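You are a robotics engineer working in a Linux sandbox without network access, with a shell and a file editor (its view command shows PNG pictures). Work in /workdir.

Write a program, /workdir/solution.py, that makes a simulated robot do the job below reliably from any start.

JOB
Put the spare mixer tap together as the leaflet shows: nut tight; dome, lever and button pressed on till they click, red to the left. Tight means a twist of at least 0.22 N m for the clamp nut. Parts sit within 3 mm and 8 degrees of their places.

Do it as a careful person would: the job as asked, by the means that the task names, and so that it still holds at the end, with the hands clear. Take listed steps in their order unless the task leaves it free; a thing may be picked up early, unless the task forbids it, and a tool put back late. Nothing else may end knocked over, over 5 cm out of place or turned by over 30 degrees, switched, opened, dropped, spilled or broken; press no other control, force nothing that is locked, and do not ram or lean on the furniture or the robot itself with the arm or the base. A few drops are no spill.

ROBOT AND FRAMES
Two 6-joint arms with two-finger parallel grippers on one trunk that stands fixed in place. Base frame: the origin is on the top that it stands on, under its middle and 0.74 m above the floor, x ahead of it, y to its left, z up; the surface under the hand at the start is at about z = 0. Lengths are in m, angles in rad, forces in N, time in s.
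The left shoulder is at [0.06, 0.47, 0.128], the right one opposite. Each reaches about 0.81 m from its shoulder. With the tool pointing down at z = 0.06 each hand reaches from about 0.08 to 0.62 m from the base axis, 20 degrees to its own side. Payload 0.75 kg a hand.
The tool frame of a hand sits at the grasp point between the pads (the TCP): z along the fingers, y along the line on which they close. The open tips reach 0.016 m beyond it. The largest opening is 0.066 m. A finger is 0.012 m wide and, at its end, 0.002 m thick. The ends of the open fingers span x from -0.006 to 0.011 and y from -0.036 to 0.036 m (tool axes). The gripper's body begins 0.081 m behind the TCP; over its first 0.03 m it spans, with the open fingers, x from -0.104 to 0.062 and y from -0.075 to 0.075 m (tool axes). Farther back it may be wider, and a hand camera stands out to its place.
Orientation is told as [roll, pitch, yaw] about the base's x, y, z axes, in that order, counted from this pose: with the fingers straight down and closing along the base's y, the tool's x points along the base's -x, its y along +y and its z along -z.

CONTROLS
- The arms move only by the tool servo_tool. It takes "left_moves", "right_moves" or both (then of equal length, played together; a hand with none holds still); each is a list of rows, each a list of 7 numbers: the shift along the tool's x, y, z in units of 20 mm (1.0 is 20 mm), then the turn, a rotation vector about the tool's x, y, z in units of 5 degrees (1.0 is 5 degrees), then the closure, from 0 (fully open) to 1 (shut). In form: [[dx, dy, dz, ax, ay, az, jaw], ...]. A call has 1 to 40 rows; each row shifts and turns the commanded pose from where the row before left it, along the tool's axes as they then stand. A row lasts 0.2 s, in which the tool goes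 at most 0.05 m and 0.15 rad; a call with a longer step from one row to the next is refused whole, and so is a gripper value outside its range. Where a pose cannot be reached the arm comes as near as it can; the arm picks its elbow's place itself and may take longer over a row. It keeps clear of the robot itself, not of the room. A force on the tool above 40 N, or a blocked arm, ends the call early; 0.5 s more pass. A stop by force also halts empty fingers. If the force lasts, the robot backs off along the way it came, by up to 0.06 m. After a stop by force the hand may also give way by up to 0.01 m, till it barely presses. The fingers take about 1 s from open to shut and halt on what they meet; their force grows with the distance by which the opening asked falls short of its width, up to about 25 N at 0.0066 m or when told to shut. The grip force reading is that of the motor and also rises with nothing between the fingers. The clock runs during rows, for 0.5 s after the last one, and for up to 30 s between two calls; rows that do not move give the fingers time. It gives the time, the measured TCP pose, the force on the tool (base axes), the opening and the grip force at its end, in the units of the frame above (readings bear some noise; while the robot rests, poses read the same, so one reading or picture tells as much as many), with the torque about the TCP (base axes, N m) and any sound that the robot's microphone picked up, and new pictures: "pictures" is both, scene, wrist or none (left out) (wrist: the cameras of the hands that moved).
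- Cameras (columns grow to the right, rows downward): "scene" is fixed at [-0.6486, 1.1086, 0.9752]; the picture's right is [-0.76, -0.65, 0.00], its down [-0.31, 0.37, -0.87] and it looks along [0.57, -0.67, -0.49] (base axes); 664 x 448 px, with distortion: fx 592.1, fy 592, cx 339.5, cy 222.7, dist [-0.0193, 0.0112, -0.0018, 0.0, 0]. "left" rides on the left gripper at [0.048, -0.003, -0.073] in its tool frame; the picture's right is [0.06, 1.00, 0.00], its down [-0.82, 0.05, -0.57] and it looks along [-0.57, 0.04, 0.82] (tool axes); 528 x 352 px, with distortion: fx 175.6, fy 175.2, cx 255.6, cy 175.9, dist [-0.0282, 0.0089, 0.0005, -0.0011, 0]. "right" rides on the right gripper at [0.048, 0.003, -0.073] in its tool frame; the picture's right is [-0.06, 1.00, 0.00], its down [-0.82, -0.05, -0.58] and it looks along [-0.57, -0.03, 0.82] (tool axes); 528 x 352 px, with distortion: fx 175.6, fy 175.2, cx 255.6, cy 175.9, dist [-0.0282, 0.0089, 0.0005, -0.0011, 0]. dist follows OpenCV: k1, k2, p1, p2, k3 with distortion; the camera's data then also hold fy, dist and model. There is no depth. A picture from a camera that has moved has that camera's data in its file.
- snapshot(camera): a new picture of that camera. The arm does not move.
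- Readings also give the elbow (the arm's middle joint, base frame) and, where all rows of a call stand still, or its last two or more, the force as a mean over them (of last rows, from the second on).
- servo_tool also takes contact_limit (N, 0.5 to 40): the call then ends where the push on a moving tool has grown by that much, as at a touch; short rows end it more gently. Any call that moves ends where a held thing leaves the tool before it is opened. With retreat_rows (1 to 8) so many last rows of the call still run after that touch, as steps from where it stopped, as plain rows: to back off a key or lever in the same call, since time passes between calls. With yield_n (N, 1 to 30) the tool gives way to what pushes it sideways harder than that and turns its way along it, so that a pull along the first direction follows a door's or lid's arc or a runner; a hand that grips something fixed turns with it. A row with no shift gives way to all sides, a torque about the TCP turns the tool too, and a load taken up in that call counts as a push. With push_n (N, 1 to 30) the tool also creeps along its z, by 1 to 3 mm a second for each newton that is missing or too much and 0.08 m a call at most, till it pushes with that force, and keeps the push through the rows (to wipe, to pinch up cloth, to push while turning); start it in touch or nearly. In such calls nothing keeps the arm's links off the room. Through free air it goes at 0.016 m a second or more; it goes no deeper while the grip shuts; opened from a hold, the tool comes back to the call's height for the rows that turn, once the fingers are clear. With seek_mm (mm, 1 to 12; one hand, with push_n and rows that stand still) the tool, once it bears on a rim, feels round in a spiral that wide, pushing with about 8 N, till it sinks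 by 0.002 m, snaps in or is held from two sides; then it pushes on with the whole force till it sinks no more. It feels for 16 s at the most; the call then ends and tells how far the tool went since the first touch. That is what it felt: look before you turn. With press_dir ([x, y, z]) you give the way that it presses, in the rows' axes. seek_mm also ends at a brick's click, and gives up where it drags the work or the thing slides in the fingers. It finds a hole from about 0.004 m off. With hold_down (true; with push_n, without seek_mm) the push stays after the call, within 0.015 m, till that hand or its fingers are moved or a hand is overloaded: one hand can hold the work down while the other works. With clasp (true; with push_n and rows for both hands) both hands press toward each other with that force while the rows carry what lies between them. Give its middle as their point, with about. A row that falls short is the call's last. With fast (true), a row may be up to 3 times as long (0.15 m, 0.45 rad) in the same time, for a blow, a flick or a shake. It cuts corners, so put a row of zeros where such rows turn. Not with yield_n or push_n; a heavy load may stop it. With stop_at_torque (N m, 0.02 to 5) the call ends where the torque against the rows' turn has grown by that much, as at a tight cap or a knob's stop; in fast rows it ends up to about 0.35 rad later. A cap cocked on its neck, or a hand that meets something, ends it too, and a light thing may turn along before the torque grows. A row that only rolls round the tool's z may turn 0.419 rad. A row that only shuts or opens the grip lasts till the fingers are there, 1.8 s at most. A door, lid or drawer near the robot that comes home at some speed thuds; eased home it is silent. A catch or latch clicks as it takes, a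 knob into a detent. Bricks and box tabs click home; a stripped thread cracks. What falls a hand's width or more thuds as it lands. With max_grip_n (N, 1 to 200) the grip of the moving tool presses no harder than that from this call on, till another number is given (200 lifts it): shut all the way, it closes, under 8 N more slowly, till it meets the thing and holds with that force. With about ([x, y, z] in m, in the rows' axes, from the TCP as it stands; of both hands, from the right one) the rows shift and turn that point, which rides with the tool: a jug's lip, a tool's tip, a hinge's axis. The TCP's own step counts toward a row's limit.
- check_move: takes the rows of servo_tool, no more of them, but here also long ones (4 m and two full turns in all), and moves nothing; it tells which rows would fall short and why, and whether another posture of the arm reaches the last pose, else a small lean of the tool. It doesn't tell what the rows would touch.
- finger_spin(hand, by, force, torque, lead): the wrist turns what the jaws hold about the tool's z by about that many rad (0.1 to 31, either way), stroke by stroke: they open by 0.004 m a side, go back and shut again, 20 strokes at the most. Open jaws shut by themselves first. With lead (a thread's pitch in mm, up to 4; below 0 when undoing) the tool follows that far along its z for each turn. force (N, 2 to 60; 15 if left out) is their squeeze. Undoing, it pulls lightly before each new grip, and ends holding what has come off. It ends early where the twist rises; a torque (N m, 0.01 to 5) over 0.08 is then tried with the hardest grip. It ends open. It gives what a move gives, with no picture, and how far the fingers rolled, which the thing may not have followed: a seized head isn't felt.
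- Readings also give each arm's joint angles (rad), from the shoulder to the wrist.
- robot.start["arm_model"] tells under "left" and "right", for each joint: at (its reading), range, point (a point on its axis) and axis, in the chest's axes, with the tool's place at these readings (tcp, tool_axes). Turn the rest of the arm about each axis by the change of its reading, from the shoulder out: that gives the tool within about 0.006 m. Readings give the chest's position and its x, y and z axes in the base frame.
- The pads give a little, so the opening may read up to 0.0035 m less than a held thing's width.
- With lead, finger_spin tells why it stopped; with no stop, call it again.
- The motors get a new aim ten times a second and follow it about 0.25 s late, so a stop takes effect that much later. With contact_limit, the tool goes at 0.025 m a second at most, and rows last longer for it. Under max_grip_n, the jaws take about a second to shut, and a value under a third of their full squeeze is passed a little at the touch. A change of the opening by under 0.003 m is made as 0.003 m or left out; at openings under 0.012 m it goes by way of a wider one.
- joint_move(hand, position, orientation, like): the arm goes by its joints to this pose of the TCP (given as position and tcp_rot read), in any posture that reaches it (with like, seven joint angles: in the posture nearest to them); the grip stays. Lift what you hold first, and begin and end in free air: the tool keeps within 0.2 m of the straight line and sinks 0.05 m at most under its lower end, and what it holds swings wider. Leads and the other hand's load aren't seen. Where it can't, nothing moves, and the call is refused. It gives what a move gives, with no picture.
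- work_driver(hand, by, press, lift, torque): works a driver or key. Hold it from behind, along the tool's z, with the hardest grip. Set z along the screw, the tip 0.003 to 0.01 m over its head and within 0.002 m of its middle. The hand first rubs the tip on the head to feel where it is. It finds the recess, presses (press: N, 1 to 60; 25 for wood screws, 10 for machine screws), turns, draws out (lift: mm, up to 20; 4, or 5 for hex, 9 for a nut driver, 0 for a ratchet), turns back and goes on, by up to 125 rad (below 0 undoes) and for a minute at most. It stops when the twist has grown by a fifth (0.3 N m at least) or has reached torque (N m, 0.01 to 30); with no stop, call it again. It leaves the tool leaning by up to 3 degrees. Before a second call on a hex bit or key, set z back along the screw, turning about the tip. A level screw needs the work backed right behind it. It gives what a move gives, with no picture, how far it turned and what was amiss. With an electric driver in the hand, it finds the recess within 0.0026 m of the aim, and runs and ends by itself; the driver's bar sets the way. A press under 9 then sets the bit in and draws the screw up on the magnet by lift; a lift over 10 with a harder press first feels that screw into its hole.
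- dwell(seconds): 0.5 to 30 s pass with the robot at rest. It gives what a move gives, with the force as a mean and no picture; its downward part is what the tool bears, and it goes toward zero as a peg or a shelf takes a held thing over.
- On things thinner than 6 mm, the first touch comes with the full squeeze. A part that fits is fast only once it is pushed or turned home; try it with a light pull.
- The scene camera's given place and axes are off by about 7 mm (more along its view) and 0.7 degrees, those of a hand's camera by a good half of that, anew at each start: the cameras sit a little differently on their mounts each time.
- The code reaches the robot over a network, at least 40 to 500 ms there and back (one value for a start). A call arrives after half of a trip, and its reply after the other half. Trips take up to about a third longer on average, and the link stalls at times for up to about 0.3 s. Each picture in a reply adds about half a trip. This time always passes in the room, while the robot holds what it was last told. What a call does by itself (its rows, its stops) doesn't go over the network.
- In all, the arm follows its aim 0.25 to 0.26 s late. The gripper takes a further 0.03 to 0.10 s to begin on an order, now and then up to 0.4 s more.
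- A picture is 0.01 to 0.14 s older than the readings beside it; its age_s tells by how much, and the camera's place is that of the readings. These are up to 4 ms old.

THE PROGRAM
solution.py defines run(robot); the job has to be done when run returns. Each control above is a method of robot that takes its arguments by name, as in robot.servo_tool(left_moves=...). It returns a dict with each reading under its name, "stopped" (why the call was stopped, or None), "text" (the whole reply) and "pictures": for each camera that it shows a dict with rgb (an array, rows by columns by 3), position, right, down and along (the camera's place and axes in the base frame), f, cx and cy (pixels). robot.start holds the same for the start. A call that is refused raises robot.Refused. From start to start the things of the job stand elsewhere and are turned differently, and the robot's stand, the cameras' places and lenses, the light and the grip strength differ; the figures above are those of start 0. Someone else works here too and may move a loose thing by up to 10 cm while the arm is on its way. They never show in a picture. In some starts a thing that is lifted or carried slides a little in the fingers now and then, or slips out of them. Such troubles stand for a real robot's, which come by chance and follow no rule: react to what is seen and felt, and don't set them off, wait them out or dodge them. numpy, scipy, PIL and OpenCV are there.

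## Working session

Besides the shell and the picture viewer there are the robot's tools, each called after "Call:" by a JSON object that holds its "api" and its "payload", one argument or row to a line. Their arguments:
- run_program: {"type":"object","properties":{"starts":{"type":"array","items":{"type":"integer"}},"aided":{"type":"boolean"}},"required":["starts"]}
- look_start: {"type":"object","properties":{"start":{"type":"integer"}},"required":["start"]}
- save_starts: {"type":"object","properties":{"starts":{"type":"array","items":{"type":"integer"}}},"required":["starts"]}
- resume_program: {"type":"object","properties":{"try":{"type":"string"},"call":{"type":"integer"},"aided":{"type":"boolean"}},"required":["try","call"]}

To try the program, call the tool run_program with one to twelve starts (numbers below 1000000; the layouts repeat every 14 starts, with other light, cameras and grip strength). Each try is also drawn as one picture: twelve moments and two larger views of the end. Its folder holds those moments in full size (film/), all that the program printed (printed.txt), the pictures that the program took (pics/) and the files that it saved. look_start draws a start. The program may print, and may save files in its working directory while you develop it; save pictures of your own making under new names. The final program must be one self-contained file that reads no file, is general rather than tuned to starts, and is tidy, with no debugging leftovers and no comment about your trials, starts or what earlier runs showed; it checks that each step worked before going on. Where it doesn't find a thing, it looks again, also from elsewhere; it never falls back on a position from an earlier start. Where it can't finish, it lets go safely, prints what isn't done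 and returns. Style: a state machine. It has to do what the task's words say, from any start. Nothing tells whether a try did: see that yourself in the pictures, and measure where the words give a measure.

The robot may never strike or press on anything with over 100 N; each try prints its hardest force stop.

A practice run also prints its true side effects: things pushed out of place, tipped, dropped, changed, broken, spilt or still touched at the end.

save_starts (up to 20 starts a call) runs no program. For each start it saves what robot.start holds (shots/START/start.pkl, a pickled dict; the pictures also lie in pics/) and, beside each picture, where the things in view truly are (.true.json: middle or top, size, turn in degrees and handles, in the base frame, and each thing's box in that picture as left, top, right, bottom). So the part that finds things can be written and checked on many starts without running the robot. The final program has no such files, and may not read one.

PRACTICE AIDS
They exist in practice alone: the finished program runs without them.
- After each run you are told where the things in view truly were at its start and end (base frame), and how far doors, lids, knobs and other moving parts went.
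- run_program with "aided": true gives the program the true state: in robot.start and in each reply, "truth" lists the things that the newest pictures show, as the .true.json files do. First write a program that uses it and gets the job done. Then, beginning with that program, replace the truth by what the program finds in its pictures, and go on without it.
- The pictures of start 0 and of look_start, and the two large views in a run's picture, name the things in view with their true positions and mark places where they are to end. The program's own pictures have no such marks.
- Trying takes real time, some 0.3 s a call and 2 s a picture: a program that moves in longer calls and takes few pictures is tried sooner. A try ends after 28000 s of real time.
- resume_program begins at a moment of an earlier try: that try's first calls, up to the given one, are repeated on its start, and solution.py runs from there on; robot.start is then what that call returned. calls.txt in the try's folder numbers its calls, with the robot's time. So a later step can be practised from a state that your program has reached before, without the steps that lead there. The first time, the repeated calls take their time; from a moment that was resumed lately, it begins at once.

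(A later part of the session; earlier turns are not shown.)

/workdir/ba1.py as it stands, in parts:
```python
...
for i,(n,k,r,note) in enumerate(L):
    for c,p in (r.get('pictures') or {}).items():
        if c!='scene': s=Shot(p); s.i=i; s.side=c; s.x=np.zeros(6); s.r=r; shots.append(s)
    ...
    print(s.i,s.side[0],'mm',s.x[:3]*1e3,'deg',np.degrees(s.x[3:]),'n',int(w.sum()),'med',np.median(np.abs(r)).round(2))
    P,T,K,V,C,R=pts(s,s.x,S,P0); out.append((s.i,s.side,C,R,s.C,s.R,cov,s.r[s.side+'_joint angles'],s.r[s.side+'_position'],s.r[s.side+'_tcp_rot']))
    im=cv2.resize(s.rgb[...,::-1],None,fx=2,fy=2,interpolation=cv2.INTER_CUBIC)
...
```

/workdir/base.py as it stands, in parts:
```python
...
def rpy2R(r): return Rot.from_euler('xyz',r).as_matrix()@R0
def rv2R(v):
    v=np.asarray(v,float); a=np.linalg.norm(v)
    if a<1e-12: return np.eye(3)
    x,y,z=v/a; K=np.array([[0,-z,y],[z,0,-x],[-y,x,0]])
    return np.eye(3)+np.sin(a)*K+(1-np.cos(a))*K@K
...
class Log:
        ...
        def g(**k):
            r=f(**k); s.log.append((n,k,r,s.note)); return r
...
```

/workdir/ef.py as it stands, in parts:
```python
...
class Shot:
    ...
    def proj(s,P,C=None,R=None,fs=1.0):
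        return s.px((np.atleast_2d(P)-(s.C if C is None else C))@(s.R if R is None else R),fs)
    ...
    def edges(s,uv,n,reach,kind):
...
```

```bash
cd /workdir; cat > fing.py <<'E'
from ef import *
from scipy.optimize import least_squares
np.set_printoptions(precision=2,suppress=True,linewidth=200)
data=[]
def add(r,side,key):
    s=Shot(r['pictures'][side]); p=np.array(r[side+'_position']); R=rpy2R(r[side+'_tcp_rot'])
    s.C=R.T@(s.C-p); s.R=R.T@s.R; s.w=r[side+'_grip_width']; s.key=key; data.append(s)
for k in range(34):
    r=pickle.load(open(f'shots/{k}/start.pkl','rb'))
    for side in ('left','right'): add(r,side,(k,side))
L=pickle.load(open('runs/005_start1/log.pkl','rb'))
for n,k,r,_ in L[1:13]:
    for side in r.get('pictures') or {}: add(r,side,(1,side))
print(data[0].C*1e3,data[0].R,data[1].C*1e3,data[1].R,data[2].C*1e3)
keys=sorted({s.key for s in data}); X={k:np.zeros(6) for k in keys}
s=data[-10]
def back(s,uv,z=None,y=None):
    d=s.R@np.r_[(np.array(uv)-s.c)/s.f,1]; t=(z-s.C[2])/d[2] if z is not None else (y-s.C[1])/d[1]; return s.C+t*d
V=np.array([back(s,(400,174),z=-.02),back(s,(314,151),z=.016),back(s,(310,166),z=.016),back(s,(345,278),z=-.04)]); V[:,1]-=s.w/2; V[3]=back(s,(345,278),y=s.w/2); V[3,1]=0; print(V*1e3)
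def pts(s,V,x):
    P=[];T=[]
    for sg in (-1,1):
        W=(V+[0,s.w/2,0])*[1,sg,1]
        for i,n,a,b in ((0,10,.25,.92),(1,3,.3,.7),(2,14,.05,.9)):
            t=np.linspace(a,b,n)[:,None]; P.append(W[i]+t*(W[i+1]-W[i])); T.append(np.tile(W[i+1]-W[i],(n,1)))
    P=np.vstack(P);T=np.vstack(T); C=s.C+x[:3]; R=rv2R(x[3:])@s.R
    uv=s.proj(P,C,R); t=s.proj(P+T*1e-3,C,R)-uv; t/=np.linalg.norm(t,axis=1)[:,None]
    return uv,np.c_[t[:,1],-t[:,0]]*np.repeat([-1,1],27)[:,None]
def match(s,reach):
    uv,n=pts(s,V,X[s.key]); t=np.arange(-reach-3,reach+3.01,.5); Xy=(uv[:,None]+t[None,:,None]*n[:,None]).astype(np.float32)
    l=np.log(np.minimum(cv2.remap(s.img.max(2),Xy[...,0],Xy[...,1],cv2.INTER_LINEAR),110)+10); g=-(l[:,4:]-l[:,:-4]); o=t[2:-2][g.argmax(1)]
    uv=uv+o[:,None]*n; off,m=s.edges(uv,n,1.5,'e'); s.t=uv+off[:,None]*n; s.n=n; s.g=(g.max(1)>.2)*1.
res=lambda s,V,x:((pts(s,V,x)[0]-s.t)*s.n).sum(1)*s.g
sig=np.array([.0025]*3+[.004]*3)
for reach in (14,10,6,3,2,2):
    for s in data: match(s,reach)
    for k in keys:
        ss=[s for s in data if s.key==k]
        X[k]=least_squares(lambda x:np.r_[np.concatenate([res(s,V,x) for s in ss])/.4,x/sig],X[k],loss='cauchy',f_scale=reach/2,x_scale=1e-3).x
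    if reach>10: continue
    H=np.eye(12)/.01**2; b=np.zeros(12); keep={}
    for k in keys:
        ss=[s for s in data if s.key==k]; f=lambda V,x:np.concatenate([res(s,V,x) for s in ss])/.4
        r=f(V,X[k]); w=1/(1+(r/(reach/2))**2); J=np.array([(f(V,X[k]+1e-6*e)-r)/1e-6 for e in np.eye(6)]).T; G=np.array([(f(V+1e-6*e.reshape(4,3),X[k])-r)/1e-6 for e in np.eye(12)]).T
        A=np.linalg.inv(J.T@(J*w[:,None])+np.diag(sig**-2)); B=J.T@(G*w[:,None]); g=J.T@(w*r)+X[k]/sig**2
        H+=G.T@(G*w[:,None])-B.T@A@B; b+=G.T@(w*r)-B.T@A@g; keep[k]=A,B,g
    for i in (2,11): H[i,i]+=1e12
    d=-np.linalg.solve(H,b); V=V+d.reshape(4,3)
    for k in keys: A,B,g=keep[k]; X[k]=X[k]-A@(g+B@d)
    print(reach,(V*1e3).ravel(),np.median(np.abs(np.concatenate([res(s,V,X[s.key]) for s in data]))))
for side in ('left','right'):
    A=np.array([X[k] for k in keys if k[1]==side])*1e3; print(A.mean(0),A.std(0),np.abs(A).max(0))
print(X[0,'left']*1e3,X[0,'right']*1e3)
print([round(np.median(np.abs(res(s,V,X[s.key]))),2) for s in data])
E
python3 fing.py
```

```text
[ 48.59  -2.04 -72.83] [[ 0.06 -0.82 -0.57]
 [ 1.    0.05  0.03]
 [-0.   -0.58  0.82]] [ 46.82   2.06 -73.8 ] [[-0.06 -0.82 -0.58]
 [ 1.   -0.05 -0.03]
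 [-0.   -0.58  0.82]] [ 48.21  -3.39 -73.31]
[[ 15.14  18.15 -20.  ]
 [  4.89  -1.15  16.  ]
 [ -5.07  -1.03  16.  ]
 [-17.14   0.   -41.92]]
10 [ 14.45  19.44 -20.     8.14   0.08  16.4   -1.83  -0.11  15.91 -21.52   5.   -41.92] 0.14151962378109728
6 [ 15.05  17.74 -20.     8.03   0.33  16.99  -1.8   -0.1   15.82 -22.79   5.73 -41.92] 0.07812436351650034
3 [ 15.02  17.85 -20.     7.98   0.38  17.09  -1.76  -0.12  15.75 -22.78   5.74 -41.92] 0.07330256726698554
2 [ 15.03  17.84 -20.     7.95   0.41  17.17  -1.76  -0.12  15.77 -22.76   5.73 -41.92] 0.07293999884188898
2 [ 15.03  17.84 -20.     7.95   0.42  17.19  -1.75  -0.12  15.78 -22.76   5.73 -41.92] 0.07201517022572579
[-0.44  0.46  0.35 -2.95 -0.09 -1.33] [3.33 2.24 6.35 3.15 2.6  3.35] [ 7.58  5.33 29.98  9.38  5.6   7.58]
[ 0.44  0.34 -0.24 -0.12  0.12  2.32] [3.07 2.09 4.09 3.56 2.51 4.14] [ 7.21  5.45 10.99  7.23  5.39 11.23]
[ 2.29  0.34  1.95 -0.85  1.8  -0.81] [ 3.65  0.31 -1.64  1.29 -0.47  4.1 ]
[np.float64(0.06), np.float64(0.07), np.float64(0.4), np.float64(0.13), np.float64(0.07), np.float64(0.06), np.float64(0.06), np.float64(0.05), np.float64(0.06), np.float64(0.05), np.float64(0.05), np.float64(0.06), np.float64(0.08), np.float64(0.07), np.float64(0.07), np.float64(0.05), np.float64(0.06), np.float64(0.06), np.float64(0.06), np.float64(0.07), np.float64(0.06), np.float64(0.06), np.float64(0.08), np.float64(0.07), np.float64(0.1), np.float64(0.06), np.float64(0.09), np.float64(0.11), np.float64(0.09), np.float64(0.05), np.float64(0.09), np.float64(0.07), np.float64(0.05), np.float64(0.05), np.float64(0.07), np.float64(0.06), np.float64(0.07), np.float64(0.06), np.float64(0.07), np.float64(0.06), np.float64(0.09), np.float64(0.05), np.float64(0.06), np.float64(0.07), np.float64(0.06), np.float64(0.04),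 np.float64(0.05), np.float64(0.11), np.float64(0.11), np.float64(0.07), np.float64(0.06), np.float64(0.07), np.float64(0.07), np.float64(0.08), np.float64(0.06), np.float64(0.06), np.float64(0.07), np.float64(0.05), np.float64(0.07), np.float64(0.07), np.float64(0.07), np.float64(0.07), np.float64(0.0), np.float64(0.11), np.float64(0.07), np.float64(0.05), np.float64(0.07), np.float64(0.06), np.float64(0.12), np.float64(0.13), np.float64(0.18), np.float64(0.17), np.float64(0.21), np.float64(0.08), np.float64(0.13), np.float64(0.16), np.float64(0.14), np.float64(0.08)]
```

```bash
cd /workdir; python3 - <<'E'
import re
s=open('fing.py').read()
s=s.replace("def pts(s,V,x):","V=np.array([15.03,17.84,-20.,7.95,0.42,17.19,-1.75,-0.12,15.78,-22.76,5.73,-41.92]).reshape(4,3)/1e3\ndef pts(s,V,x):")
s=s.replace("for reach in (14,10,6,3,2,2):","""g=np.arange(-.009,.0091,.0015)
for s in data[:68]:
    l=np.log(np.minimum(s.img.max(2),110)+10); best=(-1e9,0)
    uv0,n=pts(s,V,np.zeros(6)); J=np.array([(pts(s,V,np.r_[e*1e-3,0,0,0])[0]-uv0)/1e-3 for e in np.eye(3)])
    G=np.array(np.meshgrid(g,g,g)).reshape(3,-1).T; uv=uv0+np.tensordot(G,J,1)
    f=lambda U:cv2.remap(l,U[...,0].astype(np.float32),U[...,1].astype(np.float32),cv2.INTER_LINEAR)
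    sc=np.clip(f(uv-2.5*n)-f(uv+2.5*n),0,.7).mean(1); X[s.key][:3]=G[sc.argmax()]
for reach in (4,3,2,2,2):""")
open('fing.py','w').write(s)
E
python3 fing.py | tail -6 | sed 's/np.float64//g'; python3 - <<'E'
from ef import *
np.set_printoptions(precision=2,suppress=True,linewidth=200)
L=pickle.load(open('runs/004_start0/log.pkl','rb'))
for i,(n,k,r,_) in enumerate(L[:40]):
    if 'left' in (r.get('pictures') or {}):
        s=r['pictures']['left'];p=np.array(r['left_position']); R=rpy2R(r['left_tcp_rot']); print(i,R.T@(s['position']-p)*1e3,R.T@s['along']*1e3,R.T@s['right']*1e3)
for k in range(6):
    r=pickle.load(open(f'shots/{k}/start.pkl','rb'))
    s=r['pictures']['left'];p=np.array(r['left_position']); R=rpy2R(r['left_tcp_rot']); print(k,R.T@(s['position']-p)*1e3,R.T@s['along']*1e3,s['f'],s['cx'],s['dist'],r['pictures']['right']['cx'])
E
```

```text
2 [ 15.24  17.79 -20.     8.     0.45  17.57  -1.69  -0.1   16.14 -22.77   5.75 -41.92] 0.07262536800303893
2 [ 15.24  17.8  -20.     7.99   0.45  17.59  -1.7   -0.1   16.14 -22.77   5.75 -41.92] 0.0732837861131869
[-0.53  0.49  0.04 -2.97 -0.1  -1.37] [3.82 2.25 4.05 3.15 2.58 3.37] [13.43  5.32  9.39  9.77  5.7   7.68]
[ 0.53  0.35  0.07 -0.09  0.13  2.38] [3.06 2.09 4.09 3.6  2.49 4.08] [ 7.14  5.43 10.69  7.38  5.55 11.37]
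[ 2.41  0.27  2.26 -1.4   1.41 -1.13] [ 3.73  0.28 -1.36  1.13 -0.4   3.89]
[(0.06), (0.08), (0.38), (0.12), (0.06), (0.06), (0.06), (0.05), (0.07), (0.06), (0.05), (0.06), (0.08), (0.07), (0.08), (0.05), (0.07), (0.06), (0.05), (0.07), (0.07), (0.06), (0.08), (0.06), (0.1), (0.07), (0.09), (0.09), (0.09), (0.05), (0.09), (0.05), (0.05), (0.06), (0.07), (0.07), (0.07), (0.08), (0.07), (0.06), (0.1), (0.06), (0.06), (0.07), (0.05), (0.04), (0.04), (0.1), (0.1), (0.07), (0.08), (0.06), (0.07), (0.08), (0.08), (0.07), (0.07), (0.06), (0.06), (0.06), (0.06), (0.09), (0.07), (0.1), (0.08), (0.05), (0.07), (0.07), (0.11), (0.11), (0.19), (0.19), (0.22), (0.08), (0.12), (0.16), (0.14), (0.08)]
0 [ 48.59  -2.04 -72.83] [-574.77   34.94  817.56] [ 60.34 998.24  -0.27]
3 [ 49.08  -3.56 -73.1 ] [-574.28   35.79  817.99] [ 60.32 998.15  -1.42]
7 [ 49.1   -3.54 -73.36] [-573.96   35.04  818.15] [ 59.48 998.29  -1.12]
11 [ 49.16  -3.17 -72.87] [-574.36   36.47  817.79] [ 60.97 998.17  -1.81]
15 [ 49.03  -3.29 -73.35] [-573.44   35.79  818.52] [ 59.91 998.13  -1.75]
19 [ 49.15  -3.43 -73.24] [-574.14   36.    818.01] [ 60.38 998.18  -1.57]
23 [ 49.18  -3.34 -73.39] [-573.46   34.7   818.47] [ 59.84 998.22  -0.41]
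27 [ 49.53  -3.22 -73.12] [-574.8    35.38  817.57] [ 60.52 998.22  -0.71]
31 [ 49.1   -3.05 -73.43] [-573.48   34.55  818.45] [ 59.73 998.26  -0.26]
35 [ 49.12  -3.32 -73.15] [-574.71   34.96  817.63] [ 59.41 998.29  -0.99]
39 [ 49.2   -3.27 -73.18] [-574.05   35.16  818.02] [ 60.6  998.16  -0.55]
0 [ 48.59  -2.04 -72.83] [-574.77   34.94  817.56] 175.6 255.6 [-0.03  0.01  0.   -0.    0.  ] 255.6
1 [ 48.21  -3.39 -73.31] [-574.24   33.3   818.02] 175.6 255.6 [-0.03  0.01  0.   -0.    0.  ] 255.6
2 [ 47.66  -1.82 -73.1 ] [-573.98   33.98  818.23] 175.6 255.6 [-0.03  0.01  0.   -0.    0.  ] 255.6
3 [ 47.21  -3.44 -73.01] [-573.54   33.93  818.54] 175.6 255.6 [-0.03  0.01  0.   -0.    0.  ] 255.6
4 [ 47.11  -2.54 -73.  ] [-574.45   34.18  817.84] 175.6 255.6 [-0.03  0.01  0.   -0.    0.  ] 255.6
5 [ 47.26  -1.95 -72.6 ] [-573.49   34.23  818.51] 175.6 255.6 [-0.03  0.01  0.   -0.    0.  ] 255.6
```

```bash
cd /workdir; python3 - <<'E'
s=open('fing.py').read()
s=s.replace("keys=sorted(","""for side in ('left','right'):
    ss=[s for s in data[:68] if s.key[1]==side]; C=np.mean([s.C for s in ss],0); R=Rot.from_matrix([s.R for s in ss]).mean().as_matrix(); print('NOM',C*1e3,R.T*1e3)
    for s in data:
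        if s.key[1]==side: s.C=C; s.R=R
keys=sorted(""")
s+="\nprint([(k,(X[k][:3]*1e3).round()) for k in keys if np.abs(X[k][:3]).max()>.009])"
open('fing.py','w').write(s)
E
python3 fing.py | tail -18 | sed 's/np.float64//g'
```

```text
 [-573.93   34.27  818.19]]
NOM [ 47.6    2.79 -73.92] [[ -59.93  998.2     0.21]
 [-816.71  -48.91 -574.97]
 [-573.93  -34.63  818.17]]
[[ 14.92  19.09 -20.  ]
 [  4.75  -0.19  16.  ]
 [ -5.2   -0.08  16.  ]
 [-15.67   0.   -42.65]]
4 [ 15.28  17.88 -20.     8.06   0.4   17.7   -1.68  -0.13  16.35 -23.02   5.85 -41.92] 0.07443167463482972
3 [ 15.22  17.81 -20.     8.06   0.39  17.41  -1.66  -0.13  16.05 -22.84   5.78 -41.92] 0.06840909614954449
2 [ 15.24  17.78 -20.     8.04   0.41  17.48  -1.67  -0.12  16.07 -22.8    5.77 -41.92] 0.06896508517060997
2 [ 15.23  17.78 -20.     8.04   0.42  17.49  -1.66  -0.13  16.07 -22.8    5.77 -41.92] 0.06983244177826514
2 [ 15.23  17.79 -20.     8.03   0.42  17.5   -1.67  -0.12  16.07 -22.8    5.77 -41.92] 0.07061114854165393
[-0.53  0.47  0.05 -3.05 -0.11 -1.44] [3.57 2.1  4.17 3.07 2.52 3.1 ] [13.44  4.41  9.97 10.42  4.93  7.97]
[ 0.53  0.36  0.06 -0.03  0.13  2.42] [2.9  2.05 3.97 3.66 2.43 3.82] [ 6.09  5.95  9.41  7.74  5.1  10.65]
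[ 3.    0.95  2.2  -1.62  1.03 -1.61] [ 2.91 -0.4  -1.29  1.   -1.12  3.47]
[(0.06), (0.09), (0.06), (0.07), (0.07), (0.06), (0.05), (0.05), (0.07), (0.06), (0.05), (0.05), (0.1), (0.07), (0.07), (0.06), (0.06), (0.07), (0.05), (0.07), (0.07), (0.05), (0.07), (0.07), (0.09), (0.07), (0.09), (0.09), (0.09), (0.05), (0.09), (0.07), (0.05), (0.06), (0.07), (0.07), (0.08), (0.09), (0.06), (0.06), (0.09), (0.06), (0.06), (0.07), (0.06), (0.04), (0.04), (0.1), (0.11), (0.08), (0.07), (0.06), (0.06), (0.09), (0.07), (0.07), (0.07), (0.06), (0.06), (0.06), (0.07), (0.08), (0.07), (0.1), (0.07), (0.06), (0.07), (0.07), (0.07), (0.14), (0.16), (0.11), (0.08), (0.06), (0.12), (0.11), (0.14), (0.08)]
[((16, 'right'), array([ 1., -0., -9.])), ((31, 'left'), array([-13.,   2.,  10.]))]
```

```bash
cd /workdir; ls -la; cat kin.py; cat base.py; cat mk.sh
```

```text
total 96
drwxr-xr-x  7 agent agent 4096 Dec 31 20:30 .
drwxr-xr-x 22 root  root  4096 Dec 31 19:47 ..
-rw-r--r--  1 agent agent 6437 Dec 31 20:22 ba1.py
-rw-r--r--  1 agent agent 3748 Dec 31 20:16 base.py
-rw-r--r--  1 agent agent  316 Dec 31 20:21 crop.py
-rw-r--r--  1 agent agent 1038 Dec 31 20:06 e1.py
-rw-r--r--  1 agent agent 1782 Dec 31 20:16 e2.py
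-rw-r--r--  1 agent agent  626 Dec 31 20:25 e3.py
-rw-r--r--  1 agent agent 3409 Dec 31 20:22 ef.py
-rw-r--r--  1 agent agent 1913 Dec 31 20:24 em.py
-rw-r--r--  1 agent agent 4245 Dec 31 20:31 fing.py
-rw-r--r--  1 agent agent 1460 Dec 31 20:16 kin.py
-rwxr-xr-x  1 agent agent   44 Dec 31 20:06 mk.sh
-rw-r--r--  1 agent agent  623 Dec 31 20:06 mont.py
drwxr-xr-x  2 agent agent 4096 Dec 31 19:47 pics
drwxr-xr-x  6 agent agent 4096 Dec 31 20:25 runs
drwxr-xr-x 36 agent agent 4096 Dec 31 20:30 shots
-rw-r--r--  1 agent agent 4374 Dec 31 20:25 solution.py
drwxr-xr-x  3 agent agent 4096 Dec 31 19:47 start0
-rw-r--r--  1 agent agent 1208 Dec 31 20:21 sysid.py
drwxr-xr-x  2 agent agent 4096 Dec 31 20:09 v
import numpy as np
from scipy.spatial.transform import Rotation as Rot
R0=np.diag([-1.0,1.0,-1.0])
def rpy2R(r): return Rot.from_euler('xyz',r).as_matrix()@R0
def rv2R(v):
    v=np.asarray(v,float); a=np.linalg.norm(v)
    if a<1e-12: return np.eye(3)
    x,y,z=v/a; K=np.array([[0,-z,y],[z,0,-x],[-y,x,0]])
    return np.eye(3)+np.sin(a)*K+(1-np.cos(a))*K@K
def R2rv(R): return Rot.from_matrix(R).as_rotvec()
IDX=[0,1,3,4,5,6]
class Kin:
    def __init__(s,start,side):
        m=start['arm_model'][side]; c=np.array(start['chest position'])
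        s.q0=np.array(m['at'])[IDX]; s.pt=np.array(m['point'])[IDX]+c
        s.ax=np.array(m['axis'])[IDX]; s.ax/=np.linalg.norm(s.ax,axis=1)[:,None]
        s.tcp=np.array(m['tcp'])+c; s.R=Rot.from_matrix(np.array(m['tool_axes']).T).as_matrix(); s.range=np.array(m['range'])[IDX]
    def fk(s,q):
        R=np.eye(3); t=np.zeros(3); P=[];A=[]
        for i in range(6):
            p=R@s.pt[i]+t; a=R@s.ax[i]; P.append(p);A.append(a)
            D=rv2R(a*(q[i]-s.q0[i])); R=D@R; t=D@(t-p)+p
        p=R@s.tcp+t; P=np.array(P);A=np.array(A)
        J=np.vstack([np.cross(A,p-P).T,A.T])
        s.P=P; s.A=A
        return p,R@s.R,J
    def ik(s,p,R,q):
        q=np.array(q,float)
        for i in range(40):
            pp,RR,J=s.fk(q); e=np.r_[p-pp,R2rv(R@RR.T)]
            if np.abs(e).max()<1e-7: break
            d=np.linalg.solve(J.T@J+1e-7*np.eye(6),J.T@e); q+=d*min(1,0.3/np.abs(d).max())
        return q
import numpy as np
from scipy.spatial.transform import Rotation as Rot
R0=np.diag([-1.0,1.0,-1.0])
def rpy2R(r): return Rot.from_euler('xyz',r).as_matrix()@R0
def rv2R(v):
    v=np.asarray(v,float); a=np.linalg.norm(v)
    if a<1e-12: return np.eye(3)
    x,y,z=v/a; K=np.array([[0,-z,y],[z,0,-x],[-y,x,0]])
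    return np.eye(3)+np.sin(a)*K+(1-np.cos(a))*K@K
def R2rv(R): return Rot.from_matrix(R).as_rotvec()
IDX=[0,1,3,4,5,6]
class Kin:
    def __init__(s,start,side):
        m=start['arm_model'][side]; c=np.array(start['chest position'])
        s.q0=np.array(m['at'])[IDX]; s.pt=np.array(m['point'])[IDX]+c
        s.ax=np.array(m['axis'])[IDX]; s.ax/=np.linalg.norm(s.ax,axis=1)[:,None]
        s.tcp=np.array(m['tcp'])+c; s.R=Rot.from_matrix(np.array(m['tool_axes']).T).as_matrix(); s.range=np.array(m['range'])[IDX]
    def fk(s,q):
        R=np.eye(3); t=np.zeros(3); P=[];A=[]
        for i in range(6):
            p=R@s.pt[i]+t; a=R@s.ax[i]; P.append(p);A.append(a)
            D=rv2R(a*(q[i]-s.q0[i])); R=D@R; t=D@(t-p)+p
        p=R@s.tcp+t; P=np.array(P);A=np.array(A)
        J=np.vstack([np.cross(A,p-P).T,A.T])
        s.P=P; s.A=A
        return p,R@s.R,J
    def ik(s,p,R,q):
        q=np.array(q,float)
        for i in range(40):
            pp,RR,J=s.fk(q); e=np.r_[p-pp,R2rv(R@RR.T)]
            if np.abs(e).max()<1e-7: break
            d=np.linalg.solve(J.T@J+1e-7*np.eye(6),J.T@e); q+=d*min(1,0.3/np.abs(d).max())
        return q
import cv2,pickle,time
def ori(yaw,tilt=0.0,roll=0.0): return rv2R([0,0,yaw])@rv2R([0,-tilt,0])@rv2R([roll,0,0])@R0
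class Log:
    def __init__(s,robot):
        s._r=robot; s.start=robot.start; s.Refused=robot.Refused; s.log=[('start',{},robot.start,None)]; s.note=None
    def __getattr__(s,n):
        f=getattr(s._r,n)
        def g(**k):
            r=f(**k); s.log.append((n,k,r,s.note)); return r
        return g
    def save(s): pickle.dump(s.log,open('log.pkl','wb'))
def extra(r): return [l for l in r['text'].split('\n') if not l.startswith(('time_s','left_','right_','chest','stops so far'))and 'joints allow' not in l]
class Arm:
    def __init__(s,robot,side):
        s.robot=robot; s.side=side; s.K=Kin(robot.start,side); s.take(robot.start); s.jaw=0.0
        s.cp=s.p.copy(); s.cR=s.R.copy(); s.a=np.zeros(3)
    def take(s,r):
        s.r=r; s.p=np.array(r[s.side+'_position']); s.R=rpy2R(r[s.side+'_tcp_rot']); s.q=np.array(r[s.side+'_joint angles'])[IDX]
    def radial(s,p): return np.arctan2(p[1]-s.K.pt[1][1],p[0]-s.K.pt[1][0])
    def go(s,p,a=None,pics=None,step=0.04,hold=0,n=1,**kw):
        p=np.array(p,float); a=s.a if a is None else np.r_[a,0,0][:3].astype(float)
        n=max(n,int(np.ceil(np.linalg.norm(p-s.cp)/step)),int(np.ceil(np.linalg.norm(a-s.a)/0.125)))
        rows=[]; p0=s.cp.copy(); q=s.q; cp,cR=s.cp,s.cR
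        for i in range(1,n+1):
            pp=p0+(p-p0)*i/n; RR=ori(*(s.a+(a-s.a)*i/n))
            q=s.K.ik(pp,RR,q)
            if np.linalg.norm(s.K.fk(q)[0]-pp)>1e-3 or q[2]<0.4 or abs(q[5])>2.95: print('UNREACHABLE',s.side,p,a,q); return
            rows.append([*map(float,cR.T@(pp-cp)/0.02),*map(float,np.degrees(R2rv(cR.T@RR))/5),float(s.jaw)]); cp,cR=pp,RR
        rows+=[[0,0,0,0,0,0,float(s.jaw)]]*hold
        if pics: kw['pictures']=pics
        s.robot.note=(s.side,cp,cR)
        while len(rows)>40:
            s.robot.servo_tool(**{s.side+'_moves':rows[:30]}); rows=rows[30:]
        r=s.robot.servo_tool(**{s.side+'_moves':rows},**kw)
        s.cp,s.cR,s.a=cp,cR,a; s.take(r)
        if extra(r): print(len(s.robot.log)-1,s.side,extra(r))
        if 'now the measured' in r['text']: s.cp,s.cR=s.p.copy(),s.R.copy()
        return r
def run(robot):
    robot=Log(robot)
    try: run2(robot)
    finally: robot.save()
#!/bin/bash
cat "$@" > /workdir/solution.py
```

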